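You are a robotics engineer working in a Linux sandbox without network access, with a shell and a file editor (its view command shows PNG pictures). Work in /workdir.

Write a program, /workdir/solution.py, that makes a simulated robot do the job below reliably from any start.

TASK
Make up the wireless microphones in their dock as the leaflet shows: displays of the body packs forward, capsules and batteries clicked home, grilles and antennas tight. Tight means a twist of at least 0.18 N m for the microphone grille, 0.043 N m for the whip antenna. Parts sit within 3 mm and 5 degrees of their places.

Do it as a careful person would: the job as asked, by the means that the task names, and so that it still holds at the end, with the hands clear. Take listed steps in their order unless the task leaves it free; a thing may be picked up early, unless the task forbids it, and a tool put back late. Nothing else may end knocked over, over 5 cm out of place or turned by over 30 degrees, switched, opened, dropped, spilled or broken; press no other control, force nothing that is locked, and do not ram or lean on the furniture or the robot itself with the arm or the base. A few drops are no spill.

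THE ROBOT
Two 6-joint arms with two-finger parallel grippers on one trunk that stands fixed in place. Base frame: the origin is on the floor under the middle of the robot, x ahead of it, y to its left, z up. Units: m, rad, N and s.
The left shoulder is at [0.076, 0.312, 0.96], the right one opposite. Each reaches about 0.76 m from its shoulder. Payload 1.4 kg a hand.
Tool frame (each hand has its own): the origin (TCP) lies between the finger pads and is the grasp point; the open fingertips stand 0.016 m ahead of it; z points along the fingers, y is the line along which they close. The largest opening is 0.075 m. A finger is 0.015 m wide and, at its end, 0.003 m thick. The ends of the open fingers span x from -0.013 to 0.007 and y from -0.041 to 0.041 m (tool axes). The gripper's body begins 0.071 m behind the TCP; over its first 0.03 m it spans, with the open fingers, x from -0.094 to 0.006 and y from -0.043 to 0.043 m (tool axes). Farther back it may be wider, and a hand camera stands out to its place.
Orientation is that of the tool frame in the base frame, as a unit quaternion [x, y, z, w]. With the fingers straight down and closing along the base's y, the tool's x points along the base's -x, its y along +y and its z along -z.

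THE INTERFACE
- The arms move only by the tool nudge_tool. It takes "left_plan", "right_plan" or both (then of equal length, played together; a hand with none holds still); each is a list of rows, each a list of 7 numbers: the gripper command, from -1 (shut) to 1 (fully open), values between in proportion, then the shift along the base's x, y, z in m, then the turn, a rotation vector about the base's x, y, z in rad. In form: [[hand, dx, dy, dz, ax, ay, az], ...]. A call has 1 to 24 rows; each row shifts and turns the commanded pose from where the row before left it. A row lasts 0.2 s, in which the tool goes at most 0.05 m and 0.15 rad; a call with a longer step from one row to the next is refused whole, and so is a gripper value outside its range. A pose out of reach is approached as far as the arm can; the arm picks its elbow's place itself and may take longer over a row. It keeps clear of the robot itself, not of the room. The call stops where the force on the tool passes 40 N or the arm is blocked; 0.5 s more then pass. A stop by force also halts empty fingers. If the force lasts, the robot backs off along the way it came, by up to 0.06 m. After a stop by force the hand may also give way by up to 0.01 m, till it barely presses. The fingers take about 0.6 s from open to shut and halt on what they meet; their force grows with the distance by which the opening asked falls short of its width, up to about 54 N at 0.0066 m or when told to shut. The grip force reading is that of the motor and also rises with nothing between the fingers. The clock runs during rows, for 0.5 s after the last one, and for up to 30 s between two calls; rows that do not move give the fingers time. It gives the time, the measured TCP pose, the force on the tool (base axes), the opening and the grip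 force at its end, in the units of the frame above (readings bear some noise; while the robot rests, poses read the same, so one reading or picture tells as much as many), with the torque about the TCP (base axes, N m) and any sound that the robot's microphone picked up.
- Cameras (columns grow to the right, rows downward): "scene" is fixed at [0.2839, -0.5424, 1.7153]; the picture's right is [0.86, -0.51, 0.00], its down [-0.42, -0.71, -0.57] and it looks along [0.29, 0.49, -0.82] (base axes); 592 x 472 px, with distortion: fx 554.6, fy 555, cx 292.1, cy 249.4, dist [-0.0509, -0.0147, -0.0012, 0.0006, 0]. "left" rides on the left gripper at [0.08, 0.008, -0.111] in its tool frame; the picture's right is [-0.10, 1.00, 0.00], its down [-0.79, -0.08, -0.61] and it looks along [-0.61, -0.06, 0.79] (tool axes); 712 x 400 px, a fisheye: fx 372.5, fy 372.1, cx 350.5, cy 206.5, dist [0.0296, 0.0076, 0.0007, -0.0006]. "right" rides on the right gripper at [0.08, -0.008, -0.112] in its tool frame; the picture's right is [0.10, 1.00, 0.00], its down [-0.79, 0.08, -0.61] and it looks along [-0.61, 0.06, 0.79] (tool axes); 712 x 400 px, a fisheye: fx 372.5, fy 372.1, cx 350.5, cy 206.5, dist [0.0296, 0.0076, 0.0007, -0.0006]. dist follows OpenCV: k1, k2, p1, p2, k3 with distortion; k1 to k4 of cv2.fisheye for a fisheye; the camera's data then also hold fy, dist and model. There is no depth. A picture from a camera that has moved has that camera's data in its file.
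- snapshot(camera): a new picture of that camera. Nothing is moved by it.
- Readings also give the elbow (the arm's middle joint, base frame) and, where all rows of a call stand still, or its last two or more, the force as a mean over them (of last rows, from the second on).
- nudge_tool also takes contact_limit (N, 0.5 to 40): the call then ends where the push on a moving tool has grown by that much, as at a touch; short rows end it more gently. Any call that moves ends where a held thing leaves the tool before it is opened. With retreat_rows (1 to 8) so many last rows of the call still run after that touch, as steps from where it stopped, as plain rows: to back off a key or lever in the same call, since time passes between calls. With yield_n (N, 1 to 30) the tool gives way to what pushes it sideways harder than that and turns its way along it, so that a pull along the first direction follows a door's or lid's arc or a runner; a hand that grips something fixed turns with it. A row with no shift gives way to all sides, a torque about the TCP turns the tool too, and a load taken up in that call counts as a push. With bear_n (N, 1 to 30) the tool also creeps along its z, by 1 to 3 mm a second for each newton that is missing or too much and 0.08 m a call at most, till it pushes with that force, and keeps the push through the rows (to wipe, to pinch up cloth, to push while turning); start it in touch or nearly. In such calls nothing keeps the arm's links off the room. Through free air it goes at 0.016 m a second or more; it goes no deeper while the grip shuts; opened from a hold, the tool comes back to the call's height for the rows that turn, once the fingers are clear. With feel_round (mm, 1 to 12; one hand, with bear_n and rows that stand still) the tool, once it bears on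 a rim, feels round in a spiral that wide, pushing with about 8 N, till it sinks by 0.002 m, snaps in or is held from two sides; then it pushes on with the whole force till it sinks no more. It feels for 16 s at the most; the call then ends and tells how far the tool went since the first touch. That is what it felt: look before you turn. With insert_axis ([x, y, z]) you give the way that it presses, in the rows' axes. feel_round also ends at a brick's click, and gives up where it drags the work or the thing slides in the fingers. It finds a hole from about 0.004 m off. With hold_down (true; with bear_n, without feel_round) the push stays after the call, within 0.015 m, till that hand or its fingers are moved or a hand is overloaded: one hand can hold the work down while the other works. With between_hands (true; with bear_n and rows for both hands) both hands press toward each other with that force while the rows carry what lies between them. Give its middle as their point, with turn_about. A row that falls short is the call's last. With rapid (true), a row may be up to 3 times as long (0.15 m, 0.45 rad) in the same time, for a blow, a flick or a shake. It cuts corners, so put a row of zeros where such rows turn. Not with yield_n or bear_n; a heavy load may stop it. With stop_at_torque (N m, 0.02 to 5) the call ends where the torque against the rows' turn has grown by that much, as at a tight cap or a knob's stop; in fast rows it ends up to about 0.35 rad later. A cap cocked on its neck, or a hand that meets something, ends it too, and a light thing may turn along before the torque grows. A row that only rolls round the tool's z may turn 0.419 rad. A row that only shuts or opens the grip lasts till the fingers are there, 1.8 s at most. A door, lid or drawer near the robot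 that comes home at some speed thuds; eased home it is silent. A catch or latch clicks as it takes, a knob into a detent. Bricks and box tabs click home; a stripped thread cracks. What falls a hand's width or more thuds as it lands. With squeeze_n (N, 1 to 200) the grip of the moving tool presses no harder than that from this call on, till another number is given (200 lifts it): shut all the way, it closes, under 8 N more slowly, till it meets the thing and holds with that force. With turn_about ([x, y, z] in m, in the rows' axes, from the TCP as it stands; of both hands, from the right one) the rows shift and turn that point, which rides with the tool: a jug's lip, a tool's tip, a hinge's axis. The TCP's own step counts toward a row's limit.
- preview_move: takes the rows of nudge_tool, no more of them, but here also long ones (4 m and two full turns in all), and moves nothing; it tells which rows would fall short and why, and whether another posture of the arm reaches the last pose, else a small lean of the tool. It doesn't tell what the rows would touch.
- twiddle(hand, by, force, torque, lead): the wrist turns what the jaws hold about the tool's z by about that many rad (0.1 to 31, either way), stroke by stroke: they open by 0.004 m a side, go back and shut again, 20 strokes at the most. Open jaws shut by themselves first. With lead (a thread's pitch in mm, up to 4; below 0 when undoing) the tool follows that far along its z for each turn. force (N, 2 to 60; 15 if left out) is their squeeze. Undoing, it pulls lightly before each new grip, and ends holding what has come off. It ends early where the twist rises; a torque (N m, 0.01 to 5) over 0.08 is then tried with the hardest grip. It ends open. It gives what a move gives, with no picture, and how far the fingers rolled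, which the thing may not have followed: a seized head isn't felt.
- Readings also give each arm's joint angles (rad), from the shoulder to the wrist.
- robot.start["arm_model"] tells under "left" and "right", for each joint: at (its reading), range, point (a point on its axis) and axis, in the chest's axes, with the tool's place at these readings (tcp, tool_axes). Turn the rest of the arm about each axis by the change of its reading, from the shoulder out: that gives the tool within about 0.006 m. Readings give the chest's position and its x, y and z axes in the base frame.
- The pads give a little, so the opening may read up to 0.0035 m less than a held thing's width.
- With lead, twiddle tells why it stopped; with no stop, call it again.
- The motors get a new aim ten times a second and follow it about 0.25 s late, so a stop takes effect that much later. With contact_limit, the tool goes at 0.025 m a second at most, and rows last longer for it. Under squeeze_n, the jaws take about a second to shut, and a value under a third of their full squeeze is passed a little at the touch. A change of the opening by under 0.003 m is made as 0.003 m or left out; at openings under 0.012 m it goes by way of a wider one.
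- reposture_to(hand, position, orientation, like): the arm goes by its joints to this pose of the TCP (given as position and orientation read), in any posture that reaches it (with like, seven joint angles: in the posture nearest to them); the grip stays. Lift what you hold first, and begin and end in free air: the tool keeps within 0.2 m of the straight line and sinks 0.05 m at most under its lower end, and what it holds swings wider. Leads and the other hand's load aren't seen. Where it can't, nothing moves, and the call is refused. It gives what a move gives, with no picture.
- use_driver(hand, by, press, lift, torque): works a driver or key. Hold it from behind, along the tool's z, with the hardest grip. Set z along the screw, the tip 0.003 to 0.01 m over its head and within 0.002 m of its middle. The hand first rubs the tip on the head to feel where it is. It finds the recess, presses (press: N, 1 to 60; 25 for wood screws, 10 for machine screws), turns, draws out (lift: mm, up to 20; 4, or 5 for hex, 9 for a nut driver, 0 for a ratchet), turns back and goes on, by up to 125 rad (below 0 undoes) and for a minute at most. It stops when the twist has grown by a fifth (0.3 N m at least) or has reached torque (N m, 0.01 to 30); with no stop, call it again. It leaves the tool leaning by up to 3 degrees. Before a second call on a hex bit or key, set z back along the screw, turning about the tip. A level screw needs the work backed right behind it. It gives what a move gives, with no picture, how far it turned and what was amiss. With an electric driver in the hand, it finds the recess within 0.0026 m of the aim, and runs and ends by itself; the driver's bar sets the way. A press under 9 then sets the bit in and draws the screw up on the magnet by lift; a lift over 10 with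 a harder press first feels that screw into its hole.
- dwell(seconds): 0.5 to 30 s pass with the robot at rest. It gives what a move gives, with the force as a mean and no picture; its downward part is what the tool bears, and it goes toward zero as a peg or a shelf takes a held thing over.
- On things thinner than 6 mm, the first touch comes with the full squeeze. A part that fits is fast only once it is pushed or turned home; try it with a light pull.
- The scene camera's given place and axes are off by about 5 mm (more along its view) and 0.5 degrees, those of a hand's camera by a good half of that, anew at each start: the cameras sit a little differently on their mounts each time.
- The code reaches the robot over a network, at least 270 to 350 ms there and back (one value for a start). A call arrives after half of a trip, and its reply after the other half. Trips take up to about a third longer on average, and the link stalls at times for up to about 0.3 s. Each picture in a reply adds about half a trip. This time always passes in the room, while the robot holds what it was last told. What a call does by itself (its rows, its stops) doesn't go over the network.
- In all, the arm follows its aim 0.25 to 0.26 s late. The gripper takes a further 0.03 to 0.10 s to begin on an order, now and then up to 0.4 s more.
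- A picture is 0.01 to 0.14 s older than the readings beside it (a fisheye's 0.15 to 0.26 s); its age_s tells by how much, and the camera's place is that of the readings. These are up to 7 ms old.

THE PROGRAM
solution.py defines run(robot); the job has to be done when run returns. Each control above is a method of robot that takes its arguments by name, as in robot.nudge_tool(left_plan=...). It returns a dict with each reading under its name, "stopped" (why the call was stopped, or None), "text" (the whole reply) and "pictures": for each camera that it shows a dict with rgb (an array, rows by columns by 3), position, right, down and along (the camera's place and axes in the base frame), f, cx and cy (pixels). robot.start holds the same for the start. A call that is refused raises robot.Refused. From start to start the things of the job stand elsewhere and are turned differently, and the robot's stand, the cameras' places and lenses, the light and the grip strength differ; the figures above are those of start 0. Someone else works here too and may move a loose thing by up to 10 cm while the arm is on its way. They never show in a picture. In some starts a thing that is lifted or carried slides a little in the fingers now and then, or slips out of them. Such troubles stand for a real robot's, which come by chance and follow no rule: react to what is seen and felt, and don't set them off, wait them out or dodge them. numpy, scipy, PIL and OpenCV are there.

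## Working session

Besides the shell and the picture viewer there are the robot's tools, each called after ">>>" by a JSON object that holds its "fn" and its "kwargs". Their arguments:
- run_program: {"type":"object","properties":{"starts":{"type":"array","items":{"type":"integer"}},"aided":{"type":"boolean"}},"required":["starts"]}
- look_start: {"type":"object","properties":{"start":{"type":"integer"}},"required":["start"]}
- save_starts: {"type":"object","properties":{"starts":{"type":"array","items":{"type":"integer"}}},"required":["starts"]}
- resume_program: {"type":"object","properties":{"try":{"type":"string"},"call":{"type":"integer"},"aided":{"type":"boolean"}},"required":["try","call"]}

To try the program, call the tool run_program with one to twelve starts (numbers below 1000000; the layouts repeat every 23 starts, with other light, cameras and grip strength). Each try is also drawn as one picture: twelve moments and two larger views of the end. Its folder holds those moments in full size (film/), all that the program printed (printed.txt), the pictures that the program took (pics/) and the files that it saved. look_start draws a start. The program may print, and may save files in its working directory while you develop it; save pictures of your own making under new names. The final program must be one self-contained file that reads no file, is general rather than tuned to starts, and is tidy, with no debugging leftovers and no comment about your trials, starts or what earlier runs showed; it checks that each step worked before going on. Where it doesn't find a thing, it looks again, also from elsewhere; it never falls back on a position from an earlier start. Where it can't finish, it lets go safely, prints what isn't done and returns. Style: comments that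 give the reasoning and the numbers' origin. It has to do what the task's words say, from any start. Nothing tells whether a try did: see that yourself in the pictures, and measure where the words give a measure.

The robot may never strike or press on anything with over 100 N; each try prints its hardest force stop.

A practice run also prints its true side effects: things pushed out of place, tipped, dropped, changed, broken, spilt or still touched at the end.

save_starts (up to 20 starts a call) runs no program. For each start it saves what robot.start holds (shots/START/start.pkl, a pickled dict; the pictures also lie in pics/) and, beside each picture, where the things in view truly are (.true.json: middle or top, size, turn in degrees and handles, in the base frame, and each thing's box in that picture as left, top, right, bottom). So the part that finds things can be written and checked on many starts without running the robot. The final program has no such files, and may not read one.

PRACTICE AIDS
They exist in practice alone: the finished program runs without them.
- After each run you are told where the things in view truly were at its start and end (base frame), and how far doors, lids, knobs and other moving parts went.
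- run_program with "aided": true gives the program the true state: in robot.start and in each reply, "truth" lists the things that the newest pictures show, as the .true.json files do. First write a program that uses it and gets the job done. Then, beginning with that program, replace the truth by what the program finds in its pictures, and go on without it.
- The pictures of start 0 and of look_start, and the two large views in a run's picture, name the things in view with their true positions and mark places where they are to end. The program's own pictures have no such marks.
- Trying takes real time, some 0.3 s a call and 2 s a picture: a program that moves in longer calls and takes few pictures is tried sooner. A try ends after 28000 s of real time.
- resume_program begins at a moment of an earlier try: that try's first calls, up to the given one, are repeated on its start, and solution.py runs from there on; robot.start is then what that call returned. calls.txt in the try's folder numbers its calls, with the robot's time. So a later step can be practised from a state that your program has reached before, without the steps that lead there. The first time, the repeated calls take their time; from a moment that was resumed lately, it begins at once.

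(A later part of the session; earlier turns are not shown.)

```bash
cd /workdir && cat runs/026*/dbg.txt | cut -c1-150
```

```text
zero [ 0.5  4.1 -8.2 -2.8  1.6 -0.7] ang [ 1.8  4.4 -9.2 -3.2 -0.8 -0.8] pos [ -3.1  -4.2 -20.6 -24.5  35.4   4.4]
zero [ 0.5  4.1 -8.2 -2.8  1.6 -0.7] ang [ 1.8  4.4 -9.2 -3.2 -0.8 -0.8] pos [ -3.1  -4.2 -20.6 -24.5  35.4   4.4]
zero [ 0.5  4.1 -8.2 -2.8  1.6 -0.7] ang [ 1.8  4.4 -9.2 -3.2 -0.8 -0.8] pos [ -3.1  -4.2 -20.6 -24.5  35.4   4.4]
zero [ 0.5  4.1 -8.2 -2.8  1.6 -0.7] ang [ 1.8  4.4 -9.2 -3.2 -0.8 -0.8] pos [ -3.1  -4.2 -20.6 -24.5  35.4   4.4]
zero8 [ 0.5  4.1 -8.2 -2.8  1.6 -0.7] ang [ 1.8  4.4 -9.2 -3.2 -0.8 -0.8] pos [ -3.1  -4.2 -20.6 -24.5  35.4   4.4]
zero8 [ 0.5  4.1 -8.2 -2.8  1.6 -0.7] ang [ 1.8  4.4 -9.2 -3.2 -0.8 -0.8] pos [ -3.1  -4.2 -20.6 -24.5  35.4   4.4]
zero8 [ 0.5  4.1 -8.2 -2.8  1.6 -0.7] ang [ 1.8  4.4 -9.2 -3.2 -0.8 -0.8] pos [ -3.1  -4.2 -20.6 -24.5  35.4   4.4]
tiny [ 0.5  4.1 -8.2 -2.8  1.6 -0.7] ang [ 1.8  4.4 -9.2 -3.2 -0.8 -0.8] pos [ -3.1  -4.2 -20.6 -24.5  35.4   4.4]
tiny [ 0.5  4.1 -8.2 -2.8  1.6 -0.7] ang [ 1.8  4.4 -9.2 -3.2 -0.8 -0.8] pos [ -3.1  -4.2 -20.6 -24.5  35.4   4.4]
tiny [ 0.5  4.1 -8.2 -2.8  1.6 -0.7] ang [ 1.8  4.4 -9.2 -3.2 -0.8 -0.8] pos [ -3.1  -4.2 -20.6 -24.5  35.4   4.4]
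tiny [ 0.5  4.1 -8.2 -2.8  1.6 -0.7] ang [ 1.8  4.4 -9.2 -3.2 -0.8 -0.8] pos [ -3.1  -4.2 -20.6 -24.5  35.4   4.4]
tiny [ 0.5  4.1 -8.2 -2.8  1.6 -0.7] ang [ 1.8  4.4 -9.2 -3.2 -0.8 -0.8] pos [ -3.1  -4.2 -20.6 -24.5  35.4   4.4]
tiny [ 0.4  4.3 -8.6 -2.8  1.7 -0.7] ang [ 1.8  4.4 -9.2 -3.2 -0.8 -0.8] pos [ -3.   -4.2 -20.7 -24.5  35.4   4.4]
tiny8 [ 0.4  4.3 -8.6 -2.8  1.7 -0.7] ang [ 1.8  4.4 -9.2 -3.2 -0.8 -0.8] pos [ -3.   -4.2 -20.7 -24.5  35.4   4.4]
tiny8 [ 0.4  4.3 -8.6 -2.8  1.7 -0.7] ang [ 1.8  4.4 -9.2 -3.2 -0.8 -0.8] pos [ -3.   -4.2 -20.8 -24.5  35.4   4.4]
tiny8 [ 0.4  4.3 -8.6 -2.8  1.7 -0.7] ang [ 1.8  4.4 -9.2 -3.2 -0.8 -0.8] pos [ -3.   -4.2 -20.9 -24.5  35.4   4.4]
tiny8 [ 0.4  4.3 -8.6 -2.8  1.7 -0.7] ang [ 1.8  4.4 -9.2 -3.2 -0.8 -0.8] pos [ -3.   -4.2 -21.  -24.5  35.4   4.4]
.2mm [ 0.4  4.3 -8.6 -2.8  1.7 -0.7] ang [ 1.8  4.4 -9.2 -3.2 -0.8 -0.8] pos [ -3.   -4.2 -21.2 -24.5  35.4   4.4]
.2mm [ 0.4  4.3 -8.6 -2.8  1.7 -0.7] ang [ 1.8  4.4 -9.2 -3.2 -0.8 -0.8] pos [ -3.   -4.2 -21.4 -24.5  35.4   4.4]
.2mm [  1.4   5.1 -12.6   1.5  -1.6   0.7] ang [  1.8   4.4 -13.2   1.8  -0.8  -0.8] pos [ -2.9  -3.9 -21.1 -25.   35.5   1.7]
.2mm [  0.8   4.4 -11.6   0.6   1.3  -0.4] ang [  1.8   4.4 -13.2   1.8  -0.8  -0.8] pos [ -2.9  -3.9 -21.2 -24.5  35.4   4.4]
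.2mm [  1.5   2.7 -12.5   1.3  -0.5   0.8] ang [  1.8   2.4 -11.2   0.8  -0.8   1.2] pos [ -2.8  -3.6 -20.1 -23.4  33.8   2.7]
.2mm [  1.6   2.9 -11.8   0.5  -0.6   0.9] ang [  1.8   2.4 -11.2   0.8  -0.8   1.2] pos [ -2.9  -3.6 -20.6 -23.4  33.8   2.7]
dwell [  1.6   2.9 -11.8   0.5  -0.6   0.9] ang [  1.8   2.4 -11.2   0.8  -0.8   1.2] pos [ -2.9  -3.6 -20.6 -23.4  33.8   2.7]
dwell [  1.6   2.9 -11.8   0.5  -0.6   0.9] ang [  1.8   2.4 -11.2   0.8  -0.8   1.2] pos [ -2.9  -3.6 -20.6 -23.4  33.8   2.7]
dwell [  1.6   2.9 -11.8   0.5  -0.6   0.9] ang [  1.8   2.4 -11.2   0.8  -0.8   1.2] pos [ -2.9  -3.6 -20.6 -23.4  33.8   2.7]
d1 lag [  1.4  -5.5 -12.2  -7.   -4.3  -0.1] pos [-3.5 -2.3 -9.7]
d1 lag [ -0.9 -10.   -5.  -15.1  -0.6  -1.8] pos [ -3.7  -1.3 -10.7]
d1 lag [ -2.   -6.7 -15.   -5.5  -0.4  -1.5] pos [ -4.7  -1.2 -11.2]
d1 lag [ -1.2  -4.7 -12.3 -13.2  -0.7  -2. ] pos [ -4.8  -1.8 -10.3]
d1 lag [ -1.8  -1.1 -18.1 -11.7  -1.5   1.3] pos [ -5.8  -1.8 -10.4]
d1 lag [ -1.6  -1.4  -7.7 -19.9  -3.2  -3.9] pos [-4.7 -1.  -7.7]
d2 lag [ -0.6  -5.1 -11.8 -14.3  -2.8  -1.5] pos [ -4.7  -1.8 -10.6]
d2 lag [  0.8  -0.6 -11.9 -12.7   0.3  -1.1] pos [-3.9 -2.8 -7.6]
d2 lag [  1.   -1.1 -14.7 -11.3  -4.2   0.9] pos [-4.5 -2.7 -8.9]
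d2 lag [  0.1  -6.4 -11.8  -8.5  -3.2  -0.9] pos [ -3.9  -1.8 -10.2]
d2 lag [ -0.9  -5.9 -17.   -3.8  -0.2  -0.8] pos [ -4.6  -1.9 -11.2]
d2 lag [ -1.6  -3.  -16.9 -13.8  -0.7   1.7] pos [ -5.9  -2.3 -11.3]
```

```bash
cd /workdir && python3 - <<'E'
s=open('src/c_vision.py').read()
s=s.replace('''        self.loosen(slot, np.asarray(spread) * np.sqrt(1 - keep ** 2))
''','''        self.loosen(slot, np.asarray(spread) * np.sqrt(1 - keep ** 2))

    def observe(self, H, value, noise):
        gain = np.linalg.solve(H @ self.cov @ H.T + np.diag(np.square(noise)), H @ self.cov).T
        self.x = self.x + gain @ (value - H @ self.x)
        self.cov = self.cov - gain @ H @ self.cov
''')
open('src/c_vision.py','w').write(s)
s=open('src/d_arm.py').read()
a=s.index("# Friction leaves each joint short"); b=s.index("STIFFNESS =")
s=s[:a]+s[b:]
s=s.replace('''class Arm:
''','''class Lag:
    """How far each joint comes to rest from its command (rad), learnt from every free move.

    Weight that the motors don't allow for pulls it one way; friction, which grows with the load on the
    joint, holds it back either way. The first guesses come from moving each joint to and fro.
    """
    PASSING = np.array([1.0, 2.5, 2.5, 2.5, 1.5, 1.5]) * MM
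    SCATTER = np.array([1.0, 2.5, 2.5, 3.0, 2.0, 2.0]) * MM  # joints stick and slip

    def __init__(self, side):
        self.side, self.estimate = side, Estimate()
        add = lambda spread, mean=0: self.estimate.add(np.array(spread) * MM, np.array(mean) * MM)
        self.fixed, self.droop = add([1, 5, 6, 4, 2, 1], [0, -5, 2, -1, 0, 0]), add([0, 15, 20, 40, 40, 40])
        self.rub = add([1, 2, 2, 2, 1.2, 1.2], [3.5, 6, 4, 4, 4, 4.5])
        self.rub_loaded = add([0, 5, 6, 15, 15, 10], [0, 18, 6, 20, 10, 0])
        self.passing, self.weight = self.estimate.add(self.PASSING), add([0])

    def rates(self, q, lean):
        H, lever = np.zeros((6, len(self.estimate.x))), levers(self.side, q)
        H[:, self.fixed] = H[:, self.passing] = np.eye(6)
        H[:, self.droop], H[:, self.rub], H[:, self.rub_loaded] = np.diag(lever), np.diag(lean), np.diag(lean * abs(lever))
        H[:, self.weight] = (jacobian(self.side, q)[2] / STIFFNESS)[:, None]
        return H

    def at(self, q, lean):
        return self.rates(q, lean) @ self.estimate.x

    def learn(self, q, lean, lag, travelled):
        self.estimate.fade(self.passing, np.exp(-0.1 - travelled / 0.3), self.PASSING)
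        self.estimate.observe(self.rates(q, lean), lag, self.SCATTER)

    def carry(self, newtons):
        self.estimate.reset(self.weight, [0.6 * newtons], newtons)


class Arm:
''')
s=s.replace("self.lean, self.bias = np.zeros(6), np.zeros(6)","self.lean, self.lag = np.zeros(6), Lag(side)")
s=s.replace("self.home, self.aim, self.goal = self.q, self.read, self.q","self.home = self.goal = self.command = self.q\n        self.aim = self.read")
a=s.index("    def friction(self, q):"); b=s.index("    def rows(self")
s=s[:a]+'''    def row_to(self, command):
        """Rows that bring the robot's aim to these joint angles."""
        self.command = np.clip(command, JOINT_LOW + 0.004, JOINT_HIGH - 0.004)
        target = tool_at(self.side, self.command)
        step, self.aim = gap(target, self.aim), target
        parts = int(max(np.linalg.norm(step[:3]) / 0.049, np.linalg.norm(step[3:]) / 0.149)) + 1
        return [[self.grip, *(step / parts)]] * parts

    def jacobian_at(self, point, q=None):
        """How a point that rides with the tool shifts for each joint."""
        q = self.q if q is None else q
        J = jacobian(self.side, q)
        return J[:3] + np.cross(J[3:].T, point - self.tool(q)[:3, 3]).T

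'''+s[b:]
a=s.index("                command = now + self.bias"); b=s.index("            at = q\n")
s=s[:a]+'''                spring = 0 if push is None else push[0] @ self.jacobian_at(push[1], now) / STIFFNESS
                rows += self.row_to(now + self.lag.at(now, self.lean) + spring)
'''+s[b:]
s=s.replace("rows, at, turned_at, wrench = [], self.q, self.q.copy(), np.zeros(6)","rows, at, turned_at = [], self.q, self.q.copy()")
s=s.replace("self.aim, self.goal, self.lean = self.read, self.q, np.zeros(6)","self.aim, self.goal, self.command, self.lean = self.read, self.q, self.q, np.zeros(6)")
s=s.replace('''        said = self.play_rows(self.rows(path, speed, push) + [[self.grip] + [0.0] * 6] * rest)
        if free and push is None:
            self.bias = self.bias + 0.6 * (self.goal - self.q)
        return said
''','''        start = self.q
        said = self.play_rows(self.rows(path, speed, push) + [[self.grip] + [0.0] * 6] * rest)
        if free and push is None:
            self.lag.learn(self.q, self.lean, self.command - self.q, np.linalg.norm(self.q - start))
        return said

    def trim(self, change):
        """Move only some joints. The others' commands stay, so friction holds them just where they are."""
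        lean, self.lean = self.lean, np.where(change != 0, np.sign(change), self.lean)
        slack = self.lag.at(self.q, self.lean) - self.lag.at(self.q, lean)
        half = self.row_to(self.command + slack)
        self.play_rows(half + self.row_to(self.command + change))
        self.goal = self.q
''')
open('src/d_arm.py','w').write(s)
s=open('src/g_skills.py').read()
s=s.replace("        arm.load = thing\n","        arm.load = thing\n        arm.lag.carry(0.6)\n").replace("        arm.load = None\n","        arm.load = None\n        arm.lag.carry(0)\n")
a=s.index("    def line_up(")
s=s[:a]+'''    def landing(self, arm, mouth):
        """Turns of turntable, shoulder and elbow that bring the held thing's foot to a point, and how far off
        it would land, sideways and outward, if the shoulder turned alone."""
        foot = arm.load.T[:3, 3]
        J = arm.jacobian_at(foot)[:, :3]
        turns = np.linalg.solve(J, mouth - foot)
        across = J - np.outer(J[:, 1], J[2] / J[2, 1])
        return turns, (np.linalg.norm(across, axis=0) * np.abs(turns))[[0, 2]]

    def line_up(self, arm, mouth, across):
        """Trim single joints till the shoulder alone would set the held thing's foot on a point."""
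        for _ in range(12):
            turns, miss = self.landing(arm, mouth)
            foot = arm.load.T[:3, 3]
            rise = arm.jacobian_at(foot)[2]
            print('      trim', miss * 1e3, turns * 1e3, 'h %.1f' % ((foot[2] - mouth[2]) * 1e3))
            if miss.max() < across:
                return True
            change = np.zeros(6)
            change[[0, 2]] = turns[[0, 2]] * (miss > across)
            height = foot[2] - mouth[2] + rise @ change
            if not 3 * MM < height < 10 * MM:
                change[1] = (HOVER - height) / rise[1]
            arm.trim(change)
        return False

    def enter(self, arm, seat, entry, across):
        """Set the held thing into the mouth of its seat."""
        thing = arm.load
        self.travel(arm, arm.joints(self.tool_for(arm, seat() @ shift(0, 0, entry + 0.02))))
        self.see(arm, thing)
        eyes = self.call_witness(arm, place(seat(), [(0, 0, entry), (0, 0, entry + 0.008)])) + [arm]
        if len(eyes) > 1:
            self.world.look(eyes[0])
        over = lambda: self.tool_for(arm, seat() @ shift(0, 0, entry + HOVER))
        mouth = lambda: place(seat(), (0, 0, entry - MM))
        arm.follow(arm.line(over()), speed=0.3)
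        arm.settle(over(), 2 * MM, 2 * MM, thing.local[:3, 3])
        for _ in range(4):
            for eye in eyes:
                self.world.look(eye)
            print('   line up', gap(thing.T, seat() @ shift(0, 0, entry)) * 1e3, tr(self.world, thing))
            was = self.landing(arm, mouth())[1].max()
            if self.line_up(arm, mouth(), across) and was < 3 * across:
                break
        for _ in range(3):
            turns = self.landing(arm, place(seat(), (0, 0, entry - 0.005)))[0]
            arm.trim(np.eye(6)[1] * turns[1])
            print('   down', gap(thing.T, seat() @ shift(0, 0, entry)) * 1e3, tr(self.world, thing))
            if place(inverse(seat()), thing.T[:3, 3])[2] < entry - 0.003:
                break
        return eyes
'''
s=s.replace("class Trouble","HOVER = 6 * MM\n\n\nclass Trouble",1)
open('src/g_skills.py','w').write(s)
E
cat >> dev/dbg.py <<'E'
MISS = []
_learn = Lag.learn
def learn_logged(self, q, lean, lag, travelled):
    MISS.append(np.r_[travelled, jacobian(self.side, q)[:3] @ (self.at(q, lean) - lag) * 1e3]); _learn(self, q, lean, lag, travelled)
Lag.learn = learn_logged
def lag_report(w):
    M = np.array(MISS)
    for lo, hi in ((0, .03), (.03, .3), (.3, 9)):
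        m = M[(M[:, 0] >= lo) & (M[:, 0] < hi)]
        if len(m): print('moves %.2f-%.2f: n=%d rms' % (lo, hi, len(m)), np.sqrt((m[:, 1:] ** 2).mean(0)), 'max', np.abs(m[:, 1:]).max(0))
    for a in w.arms: print(a.side, a.lag.estimate.x[:24].reshape(4, 6) * 1e3)
E
sed -i 's/    if gap(pack.T, seat())\[2\] > 0.025: return/    lag_report(w)\n&/' dev/x6.py; sed -i 's/probe(arm, seat, (32, 20/probe(arm, seat, (20/; s/probe(arm, seat, (6, 3, 0, -3)/probe(arm, seat, (0, -3)/' dev/x6.py
dev/build.sh dev/common.py dev/x6.py
```

```text
(no output)
```

>>> {"fn": "run_program", "kwargs": {"starts": [17], "aided": true}}

```text
start 17: the program ran to its end; ended at 135 s after 85 calls; force stops 0; side effects: radio aerial0 is still touched; picture: runs/027_start17/film.png
truly, at the start (base frame, m): charging dock middle [0.605, -0.018, 0.765], turned -88.0 degrees; microphone handle middle [0.477, 0.207, 0.758], turned -93.0 degrees; red channel ring middle [0.472, -0.031, 0.748], turned -81.0 degrees; microphone handle middle [0.658, 0.235, 0.758], turned -102.0 degrees; blue channel ring middle [0.409, 0.045, 0.748], turned 44.0 degrees; black body pack middle [0.696, -0.288, 0.786], turned -70.0 degrees; beige body pack middle [0.439, -0.49, 0.786], turned 59.0 degrees; microphone capsule middle [0.484, 0.026, 0.752], turned 101.0 degrees; microphone grille middle [0.455, -0.103, 0.77], turned -102.0 degrees; microphone capsule middle [0.458, 0.137, 0.752], turned 41.0 degrees; microphone grille middle [0.598, -0.286, 0.77], turned -166.0 degrees; whip antenna middle [0.489, -0.281, 0.788], turned -90.0 degrees; slim battery middle [0.422, -0.199, 0.749], turned -32.0 degrees; whip antenna middle [0.488, -0.321, 0.788], turned -90.0 degrees; slim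 battery middle [0.69, -0.389, 0.749], turned 143.0 degrees; parts holder middle [0.488, -0.343, 0.75], turned -90.0 degrees
truly, at the end (base frame, m): charging dock middle [0.605, -0.018, 0.765], turned -88.0 degrees; microphone handle middle [0.477, 0.207, 0.758], turned -93.0 degrees; red channel ring middle [0.472, -0.031, 0.748], turned -81.0 degrees; microphone handle middle [0.658, 0.235, 0.758], turned -102.0 degrees; blue channel ring middle [0.409, 0.045, 0.748], turned 44.0 degrees; black body pack middle [0.617, -0.047, 0.797], turned -88.0 degrees; beige body pack middle [0.439, -0.49, 0.786], turned 59.0 degrees; microphone capsule middle [0.484, 0.026, 0.752], turned 101.0 degrees; microphone grille middle [0.455, -0.103, 0.77], turned -102.0 degrees; microphone capsule middle [0.458, 0.137, 0.752], turned 41.0 degrees; microphone grille middle [0.598, -0.286, 0.77], turned -166.0 degrees; whip antenna middle [0.618, -0.068, 0.882], turned -60.0 degrees; slim battery middle [0.422, -0.199, 0.749], turned -32.0 degrees; whip antenna middle [0.489, -0.321, 0.788], turned -91.0 degrees; slim battery middle [0.69, -0.389, 0.749], turned 143.0 degrees; leaflet middle [0.895, 0.056, 0.875], turned -79.0 degrees
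```

```bash
cd /workdir && tail -n +9 runs/027*/dbg.txt | cut -c1-190
```

```text
  leg right tilt 65 g 17 cost 0.5 1.4 to [613.3 -47.3 751.9]
   look 9 [20] right 0.1s 
   look 10 [22] right 0.1s 
   shut: width 63.7 (want 64.0) miss [-0.2 -0.1 -0.7  5.9  1.5 -1.5]
   look 11 [26] right 0.1s 
   in hand [-0.7 -0.1  0.2  0.5 14.2 -1.5] width 63.7
   look 12 [28] right 0.1s 
   look 13 [30] left 0.1s 
   look 14 [33] left 0.1s 
   look 15 [34] right 0.1s 
   line up [-0.  -0.7  6.2 -1.8  1.4 -0.2] black (615 -47 838 y-88 t0)
      trim [0.6 2.4] [  0.9  19.1 -10.3] h 7.2
      trim [0.7 1.7] [1.2 5.1 7.4] h 5.9
      trim [1.1 2. ] [1.8 4.8 8.5] h 6.2
      trim [0.7 0.5] [1.1 5.  2.1] h 3.7
      trim [0.3 0.4] [-0.4  6.   1.6] h 4.1
   look 16 [39] left 0.1s 
   look 17 [40] right 0.1s 
   line up [ 1.4  1.   3.1  1.9 -0.4  4.8] black (616 -46 835 y-88 t1)
      trim [0.2 0.5] [-0.3  5.5  2.1] h 4.1
      trim [0.1 0.1] [-0.2  5.1 -0.4] h 2.8
   down [ 0.2 -0.4 -1.1 -0.3  4.9  5.6] black (615 -46 831 y-88 t0)
   down [-0.4 -0.2 -5.4 -1.8  4.7  4.7] black (615 -47 827 y-88 t0)
CHECKPOINT 43
   aim 20 at [ 0.9  0.2 20.9  1.6 -1.6 -1.9] F [-1.45, -0.9, 1.07] w 63.7 black (616 -47 817 y-88 t1) dock(605 -18 765 y-88 t0) 
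   aim 10 at [ 1.   0.1 10.3  1.5 -1.2 -2.2] F [-1.21, -1.07, 1.14] w 63.7 black (616 -47 807 y-88 t1) dock(605 -18 765 y-88 t0) 
   aim 4 at [ 1.3  0.1  5.7  1.5 -1.3 -2.2] F [-0.44, -0.24, 1.18] w 63.7 black (616 -47 802 y-88 t1) dock(605 -18 765 y-88 t0) 
   aim 0 at [ 0.9  0.4  2.1  3.2 -1.9 -1. ] F [0.34, -0.23, 1.36] w 63.7 black (616 -47 798 y-88 t1) dock(605 -18 765 y-88 t0) 
   aim -4 at [ 1.2  0.1  0.4  1.7 -3.4 -2.1] F [-3.29, -1.76, 2.47] w 63.7 black (616 -47 797 y-88 t1) dock(605 -18 765 y-88 t0) 
   aim -8 at [ 1.3  0.   0.2  1.7 -3.4 -2.2] F [-4.44, -2.05, 4.07] w 63.7 black (616 -47 797 y-88 t1) dock(605 -18 765 y-88 t0) 
moves 0.00-0.03: n=1 rms [0.5 0.1 0.6] max [0.5 0.1 0.6]
moves 0.03-0.30: n=4 rms [0.6 0.6 2. ] max [1.  0.8 4. ]
moves 0.30-9.00: n=13 rms [2.1 1.5 2.5] max [3.7 3.6 6.1]
left [[ -0.4   0.8  -5.9   3.   -0.2   0.5]
 [  0.    1.    1.3  -8.7 -22.8  -1.9]
 [  2.    5.4   5.1   5.9   3.8   3.6]
 [  0.   15.6   9.2  26.7  12.8   0.1]]
right [[ -0.9   0.9  -1.3  -0.3  -0.6  -0.5]
 [  0.   -0.8  -8.5 -14.7 -32.1  -0. ]
 [  3.    4.6   3.5   2.8   2.9   3.6]
 [  0.   16.2   3.8  23.4  10.6  -0. ]]
   look 18 [52] right 0.1s 
true black pack c=[0.616, -0.047, 0.797] z=[0.752, 0.841] yaw -88.0 tilt 0; est-true [ 0.3  0.5 -0.3] [29.4  9.5 10.6]
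   look 19 [53] left 0.1s 
[29.3  9.3 10.6]
CHECKPOINT 53
  leg right tilt 55 g 119 cost 0.8 0.9 to [615.2 -68.7 833.4]
   look 20 [57] right 0.1s 
   look 21 [60] right 0.1s 
   shut: width 11.9 (want 12.8) miss [ 0.6 -0.4  0.2 -1.7 -0.9  4.8]
   look 22 [65] right 0.1s 
   in hand [-0.3 -0.1  0.1 -2.3 17.2  3.7] width 11.9
   look 23 [67] right 0.1s 
   look 24 [70] left 0.2s poor:beige pack 9/0.00, antenna 30/0.17, holder 101/0.50
   look 25 [73] left 0.2s poor:antenna 30/0.13, holder 102/0.51
   look 26 [74] right 0.1s 
   line up [-0.  -0.3  4.9 -0.5  3.5  1.8] antenn(614 -70 888 y-59 t1)
      trim [0.3 1.4] [ 0.4 14.3 -5.9] h 5.9
      trim [0.2 1.4] [0.3 7.9 6.1] h 7.1
      trim [0.1 0.5] [-0.2  6.5  2.3] h 4.7
      trim [0.3 1.1] [-0.4  6.3 -4.6] h 1.8
      trim [0.3 0.5] [-0.5  6.1  2.1] h 4.4
   down [ 0.8  0.7 -1.2  0.2  7.9 -4.2] antenn(615 -69 882 y-60 t1)
   down [ 0.9  0.7 -1.4  0.3  7.8 -4.3] antenn(615 -69 882 y-60 t1)
   down [ 1.4  0.6 -1.4 -1.2  6.  -5.4] antenn(616 -69 882 y-60 t1)
CHECKPOINT 81
   aim 0 at [  3.9   1.3   7.2   4.9 -14.1  -6. ] F [-0.24, -0.93, 4.17] w 11.9 antenn(617 -68 882 y-60 t2) black (617 -47 797 y-88 t3) 
   aim -3 at [  4.7   1.6   6.8   7.  -25.5  -2.5] F [-1.32, -0.66, 4.38] w 11.9 antenn(618 -68 882 y-60 t1) black (617 -47 797 y-88 t3) 
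   look 27 [84] right 0.1s 
   look 28 [85] left 0.3s poor:antenna 28/0.18, holder 101/0.52
CHECKPOINT 85
```

```bash
cd /workdir
python3 dev/rect.py 027 4 10 25:black:y0:5,40,70,125 28:black:y0:5,40,70,125 26:black:y0:5,40,70,125 27:black:y0:5,40,70,125; cp view/a.png view/b.png; python3 dev/ovs.py 027 2 1.1 - 27 28
```

```text
(no output)
```

View /workdir/view/a.png

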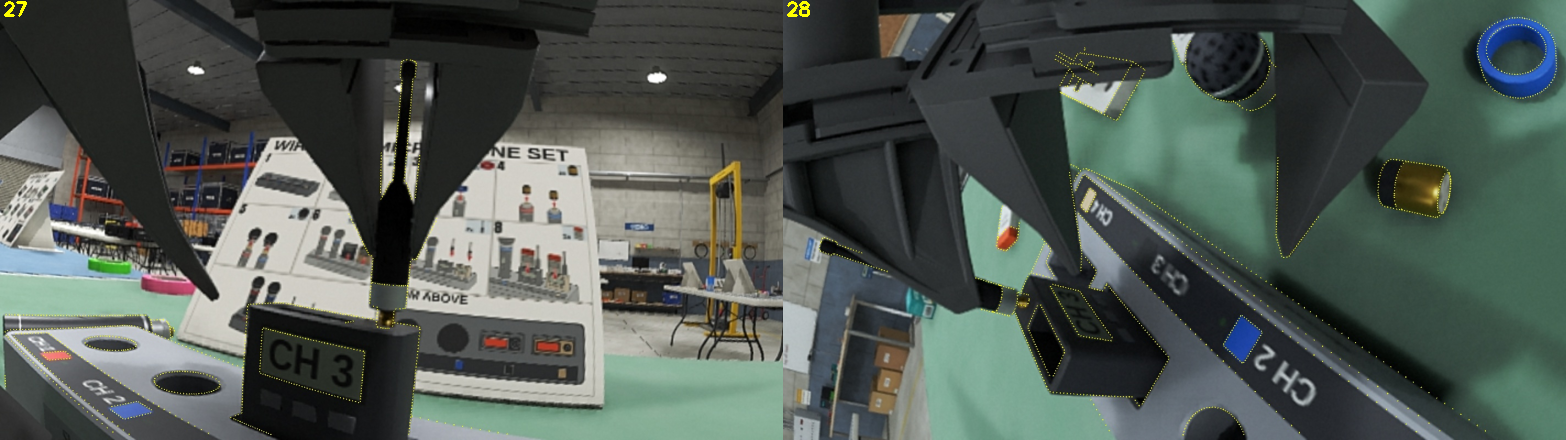

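View /workdir/view/b.png

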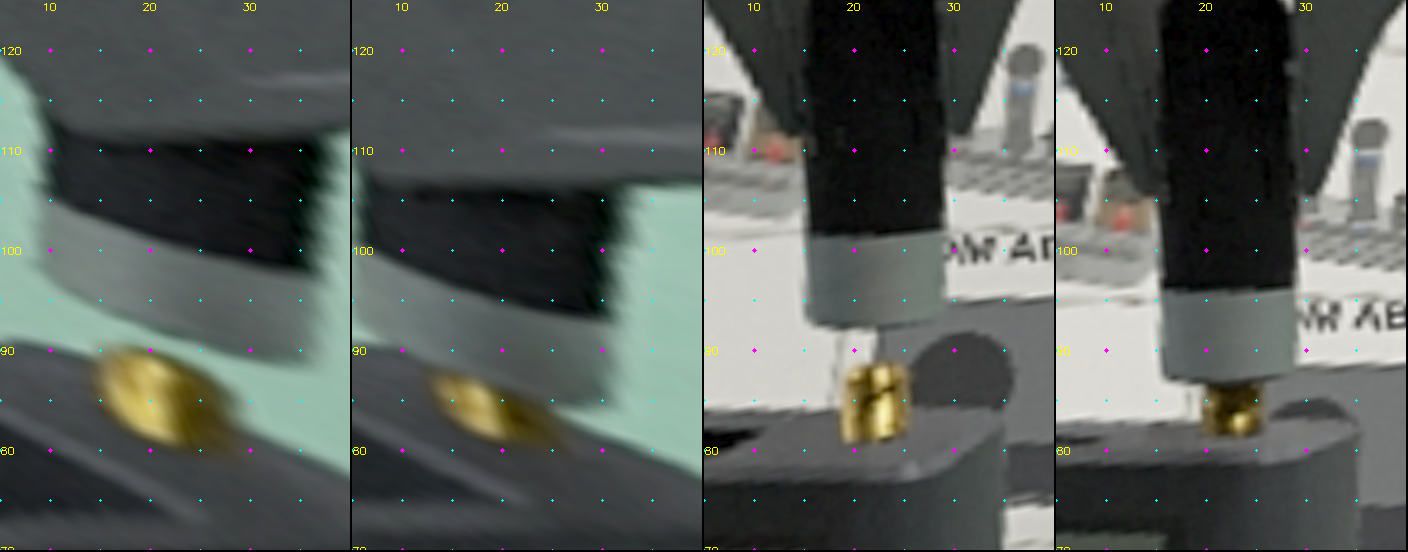

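```bash
cd /workdir && cat > dev/x9.py <<'E'
def run(robot):
    global H
    robot = Spy(robot); w, arm, thing, pack, spin = restore(robot, '027', 81); H = Hands(w)
    seat = lambda: pack.T @ shift(0.022, 0, 0.081) @ spin
    say = lambda tag, said='': print(tag, place(inverse(pack.T), thing.T[:3, 3]) * 1e3, 'F', arm.force, 'T', arm.torque * 10, 'w %.1f' % (arm.width * 1e3), tr(w, thing, pack), said)
    for dx, dy in ((0, 0), (0, -1), (0, 1), (1, 0), (-1, 0), (0, -2)):
        arm.trim(np.eye(6)[1] * -0.012); say('up')
        H.line_up(arm, place(pack.T, ((22 + dx) * MM, dy * MM, 0.088)), 0.35 * MM)
        for _ in range(2):
            turns = H.landing(arm, place(seat(), (0, 0, 0.003)))[0]; arm.trim(np.eye(6)[1] * turns[1]); say('down %d %d' % (dx, dy))
        if place(inverse(pack.T), thing.T[:3, 3])[2] < 0.0855: break
    checkpoint(robot, (w, arm, thing, pack, spin))
    T0 = thing.T
    for a in (-10, -20, -30, -40):
        said = arm.follow(arm.line(H.tool_for(arm, shift(0, 0, -0.002) @ T0 @ rot_z(a * DEG))), speed=0.4, free=False); say('turn %d' % a, said)
    w.look(arm); say('looked')
    for h in (3, 8, 14):
        said = arm.follow(arm.line(H.tool_for(arm, shift(0, 0, h * MM) @ T0 @ rot_z(a * DEG))), speed=0.4, free=False); say('pull %d' % h, said)
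E
dev/build.sh dev/common.py dev/x9.py
```

```text
(no output)
```

>>> {"fn": "resume_program", "kwargs": {"try": "027_start17", "call": 81, "aided": true}}

```text
start 17: the program ran to its end; ended at 154 s after 13 calls; force stops 0; side effects: radio aerial0 is still touched; picture: runs/028_start17/film.png
truly, at the start (base frame, m): charging dock middle [0.605, -0.018, 0.765], turned -88.0 degrees; microphone handle middle [0.477, 0.207, 0.758], turned -93.0 degrees; red channel ring middle [0.472, -0.031, 0.748], turned -81.0 degrees; microphone handle middle [0.658, 0.235, 0.758], turned -102.0 degrees; blue channel ring middle [0.409, 0.045, 0.748], turned 44.0 degrees; black body pack middle [0.696, -0.288, 0.786], turned -70.0 degrees; beige body pack middle [0.439, -0.49, 0.786], turned 59.0 degrees; microphone capsule middle [0.484, 0.026, 0.752], turned 101.0 degrees; microphone grille middle [0.455, -0.103, 0.77], turned -102.0 degrees; microphone capsule middle [0.458, 0.137, 0.752], turned 41.0 degrees; microphone grille middle [0.598, -0.286, 0.77], turned -166.0 degrees; whip antenna middle [0.489, -0.281, 0.788], turned -90.0 degrees; slim battery middle [0.422, -0.199, 0.749], turned -32.0 degrees; whip antenna middle [0.488, -0.321, 0.788], turned -90.0 degrees; slim battery middle [0.69, -0.389, 0.749], turned 143.0 degrees; parts holder middle [0.488, -0.343, 0.75], turned -90.0 degrees
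truly, at the end (base frame, m): charging dock middle [0.605, -0.018, 0.765], turned -88.0 degrees; microphone handle middle [0.477, 0.207, 0.758], turned -93.0 degrees; red channel ring middle [0.472, -0.031, 0.748], turned -81.0 degrees; microphone handle middle [0.658, 0.235, 0.758], turned -102.0 degrees; blue channel ring middle [0.409, 0.045, 0.748], turned 44.0 degrees; black body pack middle [0.615, -0.048, 0.802], turned -90.0 degrees; beige body pack middle [0.439, -0.49, 0.786], turned 59.0 degrees; microphone capsule middle [0.484, 0.026, 0.752], turned 101.0 degrees; microphone grille middle [0.455, -0.103, 0.77], turned -102.0 degrees; microphone capsule middle [0.458, 0.137, 0.752], turned 41.0 degrees; microphone grille middle [0.598, -0.286, 0.77], turned -166.0 degrees; whip antenna middle [0.611, -0.069, 0.884], turned -86.0 degrees; slim battery middle [0.422, -0.199, 0.749], turned -32.0 degrees; whip antenna middle [0.489, -0.321, 0.788], turned -91.0 degrees; slim battery middle [0.69, -0.389, 0.749], turned 143.0 degrees; leaflet middle [0.895, 0.056, 0.875], turned -79.0 degrees
```

```bash
cd /workdir && grep -v trim runs/028*/dbg.txt | cut -c1-190; grep -c trim runs/028*/dbg.txt
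```

```text
up [21.4  1.5 88.2] F [ 0.5 -0.8 -4.1] T [ 0.1 -0.5  0.2] w 11.9 antenn(616 -69 882 y-60 t1) black (616 -47 797 y-88 t1) 
down 0 0 [22.4 -1.7 84.7] F [-1.8 -0.5  0.7] T [ 0.4 -0.7  0.2] w 11.9 antenn(612 -70 878 y-60 t1) black (615 -47 797 y-88 t1) 
down 0 0 [22.7 -1.4 84.4] F [-3.4 -1.4  3.6] T [-0.5  1.4 -0.2] w 11.9 antenn(612 -70 878 y-60 t1) black (615 -47 797 y-88 t1) 
CHECKPOINT 86
turn -10 [23.2 -1.5 84.3] F [-4.4 -2.2  0.4] T [ 0.  -0.7  0.6] w 11.9 antenn(613 -70 878 y-69 t1) black (616 -48 797 y-89 t1) 
turn -20 [22.7 -1.5 83.9] F [-7.  -4.5  0.9] T [ 0.2 -1.   0.8] w 11.9 antenn(613 -70 878 y-79 t1) black (616 -48 797 y-89 t1) 
turn -30 [22.4 -1.7 84.5] F [-3.6 -2.6  0.4] T [ 0.3 -0.5  1.1] w 11.9 antenn(613 -70 879 y-81 t1) black (616 -48 797 y-90 t1) 
turn -40 [22.3 -1.1 84.1] F [-5.  -4.   0.8] T [0.7 0.1 0.8] w 11.9 antenn(614 -70 878 y-82 t0) black (616 -48 797 y-89 t0) 
   look 1 [91] right 0.1s 
looked [22.5 -1.  84.9] F [-5.  -4.   0.8] T [0.7 0.1 0.8] w 11.9 antenn(614 -70 878 y-82 t0) black (616 -48 797 y-89 t0) 
pull 3 [22.5 -0.6 85.9] F [ 0.8 -0.6 -0.7] T [-0.1 -0.7  0.7] w 11.9 antenn(614 -70 879 y-82 t0) black (616 -48 797 y-90 t0) 
pull 8 [22.4  0.  88.5] F [-3.9 -2.8  0. ] T [-0.1 -1.1  1.1] w 11.9 antenn(615 -70 882 y-82 t1) black (616 -48 800 y-90 t1) 
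pull 14 [22.  -3.7 90.9] F [-2.9 -3.1 -1.5] T [ 2.  -3.2  3.4] w 11.9 antenn(611 -69 884 y-86 t2) black (615 -48 802 y-90 t2) 
3
```

```bash
cd /workdir && cat > dev/x9.py <<'E'
def run(robot):
    global H
    robot = Spy(robot); w, arm, thing, pack, spin = restore(robot, '028', 86); H = Hands(w)
    say = lambda tag, said='': print(tag, 'F', arm.force, 'T', arm.torque * 10, 'w %.1f' % (arm.width * 1e3), 'gf', robot.last[arm.side + '_grasp_force'], tr(w, thing, pack), said)
    G = inverse(thing.local); T0 = shift(thing.T[:3, 3]) @ rot_z(np.arctan2(thing.T[1, 0], thing.T[0, 0]))
    def arc(a, b, dz=0, **k):
        n = int(abs(b - a) / 6) + 1
        return arm.follow(arm.joints(np.array([shift(0, 0, dz * MM) @ T0 @ rot_z(x * DEG) @ G for x in np.linspace(a, b, n + 1)[1:]])), speed=0.7, **k)
    for a in (-8, -16): say('turn %d' % a, arc(a + 8, a, -1, free=False))
    arm.open_to(0.024); say('open'); w.look(arm); now = -16
    for sq in (5, 5, 10, 15, 15, 30, 30):
        arc(now, 10); arm.shut(sq); say('shut %d' % sq)
        for a in (-6, -22, -38): say('   turn %d' % a, arc(a + 16, a, 0, free=False))
        now = -38; arm.open_to(0.024)
    w.look(arm)
E
dev/build.sh dev/common.py dev/x9.py
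```

```text
(no output)
```

>>> {"fn": "resume_program", "kwargs": {"try": "028_start17", "call": 86, "aided": true}}

```text
start 17: the program ran to its end; ended at 261 s after 47 calls; force stops 0; side effects: radio aerial0 is still touched; picture: runs/029_start17/film.png
truly, at the start (base frame, m): charging dock middle [0.605, -0.018, 0.765], turned -88.0 degrees; microphone handle middle [0.477, 0.207, 0.758], turned -93.0 degrees; red channel ring middle [0.472, -0.031, 0.748], turned -81.0 degrees; microphone handle middle [0.658, 0.235, 0.758], turned -102.0 degrees; blue channel ring middle [0.409, 0.045, 0.748], turned 44.0 degrees; black body pack middle [0.696, -0.288, 0.786], turned -70.0 degrees; beige body pack middle [0.439, -0.49, 0.786], turned 59.0 degrees; microphone capsule middle [0.484, 0.026, 0.752], turned 101.0 degrees; microphone grille middle [0.455, -0.103, 0.77], turned -102.0 degrees; microphone capsule middle [0.458, 0.137, 0.752], turned 41.0 degrees; microphone grille middle [0.598, -0.286, 0.77], turned -166.0 degrees; whip antenna middle [0.489, -0.281, 0.788], turned -90.0 degrees; slim battery middle [0.422, -0.199, 0.749], turned -32.0 degrees; whip antenna middle [0.488, -0.321, 0.788], turned -90.0 degrees; slim battery middle [0.69, -0.389, 0.749], turned 143.0 degrees; parts holder middle [0.488, -0.343, 0.75], turned -90.0 degrees
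truly, at the end (base frame, m): charging dock middle [0.605, -0.018, 0.765], turned -88.0 degrees; red channel ring middle [0.472, -0.031, 0.748], turned -81.0 degrees; microphone handle middle [0.658, 0.235, 0.758], turned -102.0 degrees; blue channel ring middle [0.409, 0.045, 0.748], turned 44.0 degrees; black body pack middle [0.616, -0.049, 0.798], turned -88.0 degrees; beige body pack middle [0.439, -0.49, 0.786], turned 59.0 degrees; microphone capsule middle [0.484, 0.026, 0.752], turned 101.0 degrees; microphone grille middle [0.455, -0.103, 0.77], turned -102.0 degrees; microphone capsule middle [0.458, 0.137, 0.752], turned 41.0 degrees; microphone grille middle [0.598, -0.286, 0.77], turned -166.0 degrees; whip antenna middle [0.616, -0.075, 0.878], turned 174.0 degrees; slim battery middle [0.422, -0.199, 0.749], turned -32.0 degrees; whip antenna middle [0.489, -0.321, 0.788], turned -91.0 degrees; slim battery middle [0.69, -0.389, 0.749], turned 143.0 degrees; leaflet middle [0.895, 0.056, 0.875], turned -79.0 degrees; parts holder middle [0.488, -0.343, 0.75], turned -91.0 degrees
```

```bash
cd /workdir && grep -v trim runs/029*/dbg.txt | cut -c1-190
```

```text
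turn -8 F [-6.3 -3.9 -0.2] T [-0.1 -0.2  0.7] w 11.9 gf 17.1 antenn(613 -71 878 y-67 t1) black (616 -48 797 y-89 t1) 
turn -16 F [-6.4 -4.2  1.4] T [1.  0.9 2.8] w 11.9 gf 17.7 antenn(613 -71 878 y-75 t1) black (616 -48 797 y-89 t1) 
open F [ 0.9  0.6 -1. ] T [ 0.7 -0.5  0.7] w 24.1 gf 0.1 antenn(615 -70 878 y-75 t0) black (616 -48 796 y-89 t0) 
   look 1 [90] right 0.1s 
shut 5 F [-2.2 -0.3  0.5] T [ 0.  -0.6  0. ] w 12.3 gf 6.7 antenn(612 -68 879 y-75 t1) black (615 -47 797 y-89 t1) 
   turn -6 F [-1.5 -0.3  0.6] T [ 0.6 -1.   0.8] w 12.3 gf 6.8 antenn(612 -70 878 y-90 t1) black (615 -48 797 y-89 t1) 
   turn -22 F [-5.1 -3.2  0.6] T [ 0.4 -0.8  1.2] w 12.3 gf 6.5 antenn(612 -70 878 y-105 t1) black (615 -48 797 y-89 t1) 
   turn -38 F [-3.6 -2.8  0.8] T [ 0.3 -0.6  1.2] w 12.3 gf 7.1 antenn(611 -70 878 y-105 t1) black (615 -48 797 y-89 t1) 
shut 5 F [-3.2 -0.5  1. ] T [ 0.1 -0.4 -0.2] w 12.3 gf 5.2 antenn(610 -71 879 y-104 t2) black (615 -48 797 y-89 t2) 
   turn -6 F [0.8 0.  1. ] T [-1.1  0.7 -0.1] w 12.3 gf 5.4 antenn(610 -71 879 y-123 t3) black (615 -48 797 y-88 t3) 
   turn -22 F [ 1.3 -0.6 -2.6] T [-0.6  0.1  0.8] w 12.3 gf 5.0 antenn(608 -70 879 y-137 t4) black (614 -47 797 y-88 t3) 
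   turn -38 F [-0.1 -1.9 -2.1] T [0.  0.2 0.9] w 12.3 gf 5.7 antenn(608 -70 879 y-144 t3) black (614 -47 797 y-88 t3) 
shut 10 F [-2.4  0.1  1.4] T [-0.3 -0.1  0. ] w 12.3 gf 11.3 antenn(609 -69 879 y-145 t3) black (614 -47 797 y-88 t3) 
   turn -6 F [6.8 2.4 0. ] T [-0.6  0.3  0. ] w 12.3 gf 10.7 antenn(610 -70 878 y-160 t2) black (615 -47 797 y-88 t2) 
   turn -22 F [ 6.5  0.3 -1.8] T [-0.4 -0.9  0.1] w 12.3 gf 10.4 antenn(608 -69 879 y-176 t3) black (614 -47 797 y-88 t3) 
   turn -38 F [ 1.9 -1.5  0.1] T [-1.1 -0.2  0.9] w 12.3 gf 11.3 antenn(607 -70 879 y172 t4) black (614 -47 798 y-88 t4) 
shut 15 F [-0.9  0.5  0.5] T [0.4 0.  0.2] w 0.0 gf 41.1 antenn(614 -70 878 y172 t0) black (615 -48 796 y-88 t0) 
   turn -6 F [ 2.2 -0.7 -0.1] T [-0.2  0.4  0.7] w 0.0 gf 41.5 antenn(614 -70 878 y172 t0) black (615 -48 797 y-88 t0) 
   turn -22 F [ 3.8  0.9 -2. ] T [-0.3  1.2  0.8] w 0.0 gf 41.9 antenn(614 -70 878 y172 t0) black (615 -48 796 y-88 t0) 
   turn -38 F [-0.4 -1.9 -0.8] T [ 0.4 -0.1  1.9] w 0.0 gf 41.7 antenn(619 -70 878 y172 t2) black (617 -48 797 y-88 t2) 
shut 15 F [-4.8 -0.7  0.8] T [ 0.2 -0.5  0. ] w 0.0 gf 41.5 antenn(614 -70 878 y162 t0) black (615 -48 796 y-88 t0) 
   turn -6 F [ 0.8 -0.6 -0.1] T [-0.3  0.5  0.4] w 0.0 gf 42.1 antenn(614 -70 878 y162 t0) black (615 -48 796 y-88 t0) 
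   turn -22 F [ 4.1  1.3 -1.7] T [ 0.  -0.1  0.7] w 0.0 gf 42.1 antenn(614 -70 878 y162 t0) black (615 -48 796 y-88 t0) 
   turn -38 F [ 0.3 -3.1 -0.3] T [ 0.1 -0.2  1.6] w 0.0 gf 42.0 antenn(618 -70 878 y162 t2) black (617 -48 797 y-88 t2) 
shut 30 F [-4.  -0.7  0.8] T [ 0.2 -0.2 -0.2] w 0.0 gf 31.5 antenn(614 -70 878 y159 t0) black (615 -48 797 y-88 t0) 
   turn -6 F [3.4 0.1 1.2] T [-0.3  0.9  0.7] w 0.0 gf 30.8 antenn(614 -70 878 y159 t0) black (615 -48 797 y-88 t0) 
   turn -22 F [ 1.5  1.2 -1.2] T [0.  0.1 0.7] w 0.0 gf 31.1 antenn(614 -70 878 y159 t0) black (615 -48 797 y-88 t0) 
   turn -38 F [-3.6 -5.3 -0.3] T [ 0.6 -0.6  1.5] w 0.0 gf 31.0 antenn(614 -70 878 y159 t0) black (615 -48 797 y-88 t0) 
shut 30 F [-2.   0.3  0.5] T [0.4 0.4 0. ] w 0.0 gf 34.6 antenn(614 -70 878 y174 t0) black (615 -48 797 y-88 t0) 
   turn -6 F [ 2.5  0.9 -0.6] T [-0.4  0.6  0.1] w 0.0 gf 35.2 antenn(614 -70 878 y174 t0) black (615 -48 797 y-88 t0) 
   turn -22 F [ 3.1  0.5 -1.8] T [-0.4  0.1  0.7] w 0.0 gf 34.3 antenn(614 -70 878 y174 t0) black (615 -48 796 y-88 t0) 
   turn -38 F [-5.4 -5.5  0.5] T [ 0.  -0.1  1. ] w 0.0 gf 34.7 antenn(614 -70 878 y174 t0) black (615 -48 796 y-88 t0) 
   look 2 [133] right 0.2s poor:antenna 80/0.38
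```

```bash
cd /workdir && cat > dev/t10.py <<'E'
from offline import *
globals().update(load())
robot=Spy(Fake(17)); w, arm, thing, pack, spin = restore(robot, '028', 86)
np.set_printoptions(precision=2)
G = inverse(thing.local); T0 = shift(thing.T[:3, 3]) @ rot_z(np.arctan2(thing.T[1, 0], thing.T[0, 0]))
for a in (40,25,10,0,-10,-20,-30,-38): q=arm.joints(T0@rot_z(a*DEG)@G); print(a,q,strain(q))
E
python3 dev/t10.py
```

```text
40 [ 0.24  0.9   1.23  0.25  0.67 -0.52] 0.18886742774672238
25 [ 0.29  0.8   1.43  0.01  0.43 -0.28] 0.08109943187711058
10 [ 0.35  0.76  1.52 -0.09  0.17 -0.09] 0.021216012761060617
0 [ 0.39  0.76  1.54 -0.11 -0.01  0.03] 0.01070474498524434
-10 [ 0.43  0.77  1.51 -0.08 -0.19  0.16] 0.024670415550256775
-20 [ 0.47  0.79  1.45 -0.01 -0.37  0.28] 0.06214493527436624
-30 [ 0.51  0.84  1.35  0.11 -0.54  0.43] 0.12116526969833637
-38 [ 0.53  0.9   1.23  0.25 -0.66  0.56] 0.18340201735303416
```

```bash
cd /workdir && cat > dev/x9.py <<'E'
def run(robot):
    global H
    robot = Spy(robot); w, arm, thing, pack, spin = restore(robot, '028', 86); H = Hands(w)
    say = lambda tag, said='': print(tag, 'miss', gap(arm.T, arm.tool(arm.goal)) * 1e3, 'T %.2f' % arm.torque[2], 'w %.1f' % (arm.width * 1e3), 'gf', robot.last[arm.side + '_grasp_force'], tr(w, thing, pack), said)
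    G = inverse(thing.local); T0 = shift(thing.T[:3, 3]) @ rot_z(np.arctan2(thing.T[1, 0], thing.T[0, 0]))
    def arc(a, b, dz=0, **k):
        n = int(abs(b - a) / 6) + 1
        return arm.follow(arm.joints(np.array([shift(0, 0, dz * MM) @ T0 @ rot_z(x * DEG) @ G for x in np.linspace(a, b, n + 1)[1:]])), speed=0.7, **k)
    for a in (-15, -30, -38): say('turn %d' % a, arc(max(a + 15, -30), a, -1, free=False)); print('room', w.room(arm, arm.q[None], arm.width, instead={pack: None}))
    print(robot.last['text'])
E
dev/build.sh dev/common.py dev/x9.py
```

```text
(no output)
```

>>> {"fn": "resume_program", "kwargs": {"try": "028_start17", "call": 86, "aided": true}}

```text
start 17: the program ran to its end; ended at 143 s after 3 calls; force stops 0; side effects: radio aerial0 is still touched; picture: runs/030_start17/film.png
truly, at the start (base frame, m): charging dock middle [0.605, -0.018, 0.765], turned -88.0 degrees; microphone handle middle [0.477, 0.207, 0.758], turned -93.0 degrees; red channel ring middle [0.472, -0.031, 0.748], turned -81.0 degrees; microphone handle middle [0.658, 0.235, 0.758], turned -102.0 degrees; blue channel ring middle [0.409, 0.045, 0.748], turned 44.0 degrees; black body pack middle [0.696, -0.288, 0.786], turned -70.0 degrees; beige body pack middle [0.439, -0.49, 0.786], turned 59.0 degrees; microphone capsule middle [0.484, 0.026, 0.752], turned 101.0 degrees; microphone grille middle [0.455, -0.103, 0.77], turned -102.0 degrees; microphone capsule middle [0.458, 0.137, 0.752], turned 41.0 degrees; microphone grille middle [0.598, -0.286, 0.77], turned -166.0 degrees; whip antenna middle [0.489, -0.281, 0.788], turned -90.0 degrees; slim battery middle [0.422, -0.199, 0.749], turned -32.0 degrees; whip antenna middle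 [0.488, -0.321, 0.788], turned -90.0 degrees; slim battery middle [0.69, -0.389, 0.749], turned 143.0 degrees; parts holder middle [0.488, -0.343, 0.75], turned -90.0 degrees
truly, at the end (base frame, m): charging dock middle [0.605, -0.018, 0.765], turned -88.0 degrees; red channel ring middle [0.472, -0.031, 0.748], turned -81.0 degrees; microphone handle middle [0.658, 0.235, 0.758], turned -102.0 degrees; blue channel ring middle [0.409, 0.045, 0.748], turned 44.0 degrees; black body pack middle [0.615, -0.048, 0.797], turned -90.0 degrees; beige body pack middle [0.439, -0.49, 0.786], turned 59.0 degrees; microphone capsule middle [0.484, 0.026, 0.752], turned 101.0 degrees; microphone grille middle [0.455, -0.103, 0.77], turned -102.0 degrees; microphone capsule middle [0.458, 0.137, 0.752], turned 41.0 degrees; microphone grille middle [0.598, -0.286, 0.77], turned -166.0 degrees; whip antenna middle [0.613, -0.07, 0.878], turned -81.0 degrees; slim battery middle [0.422, -0.199, 0.749], turned -32.0 degrees; whip antenna middle [0.489, -0.321, 0.788], turned -91.0 degrees; slim battery middle [0.69, -0.389, 0.749], turned 143.0 degrees; leaflet middle [0.895, 0.056, 0.875], turned -79.0 degrees; parts holder middle [0.488, -0.343, 0.75], turned -91.0 degrees
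```

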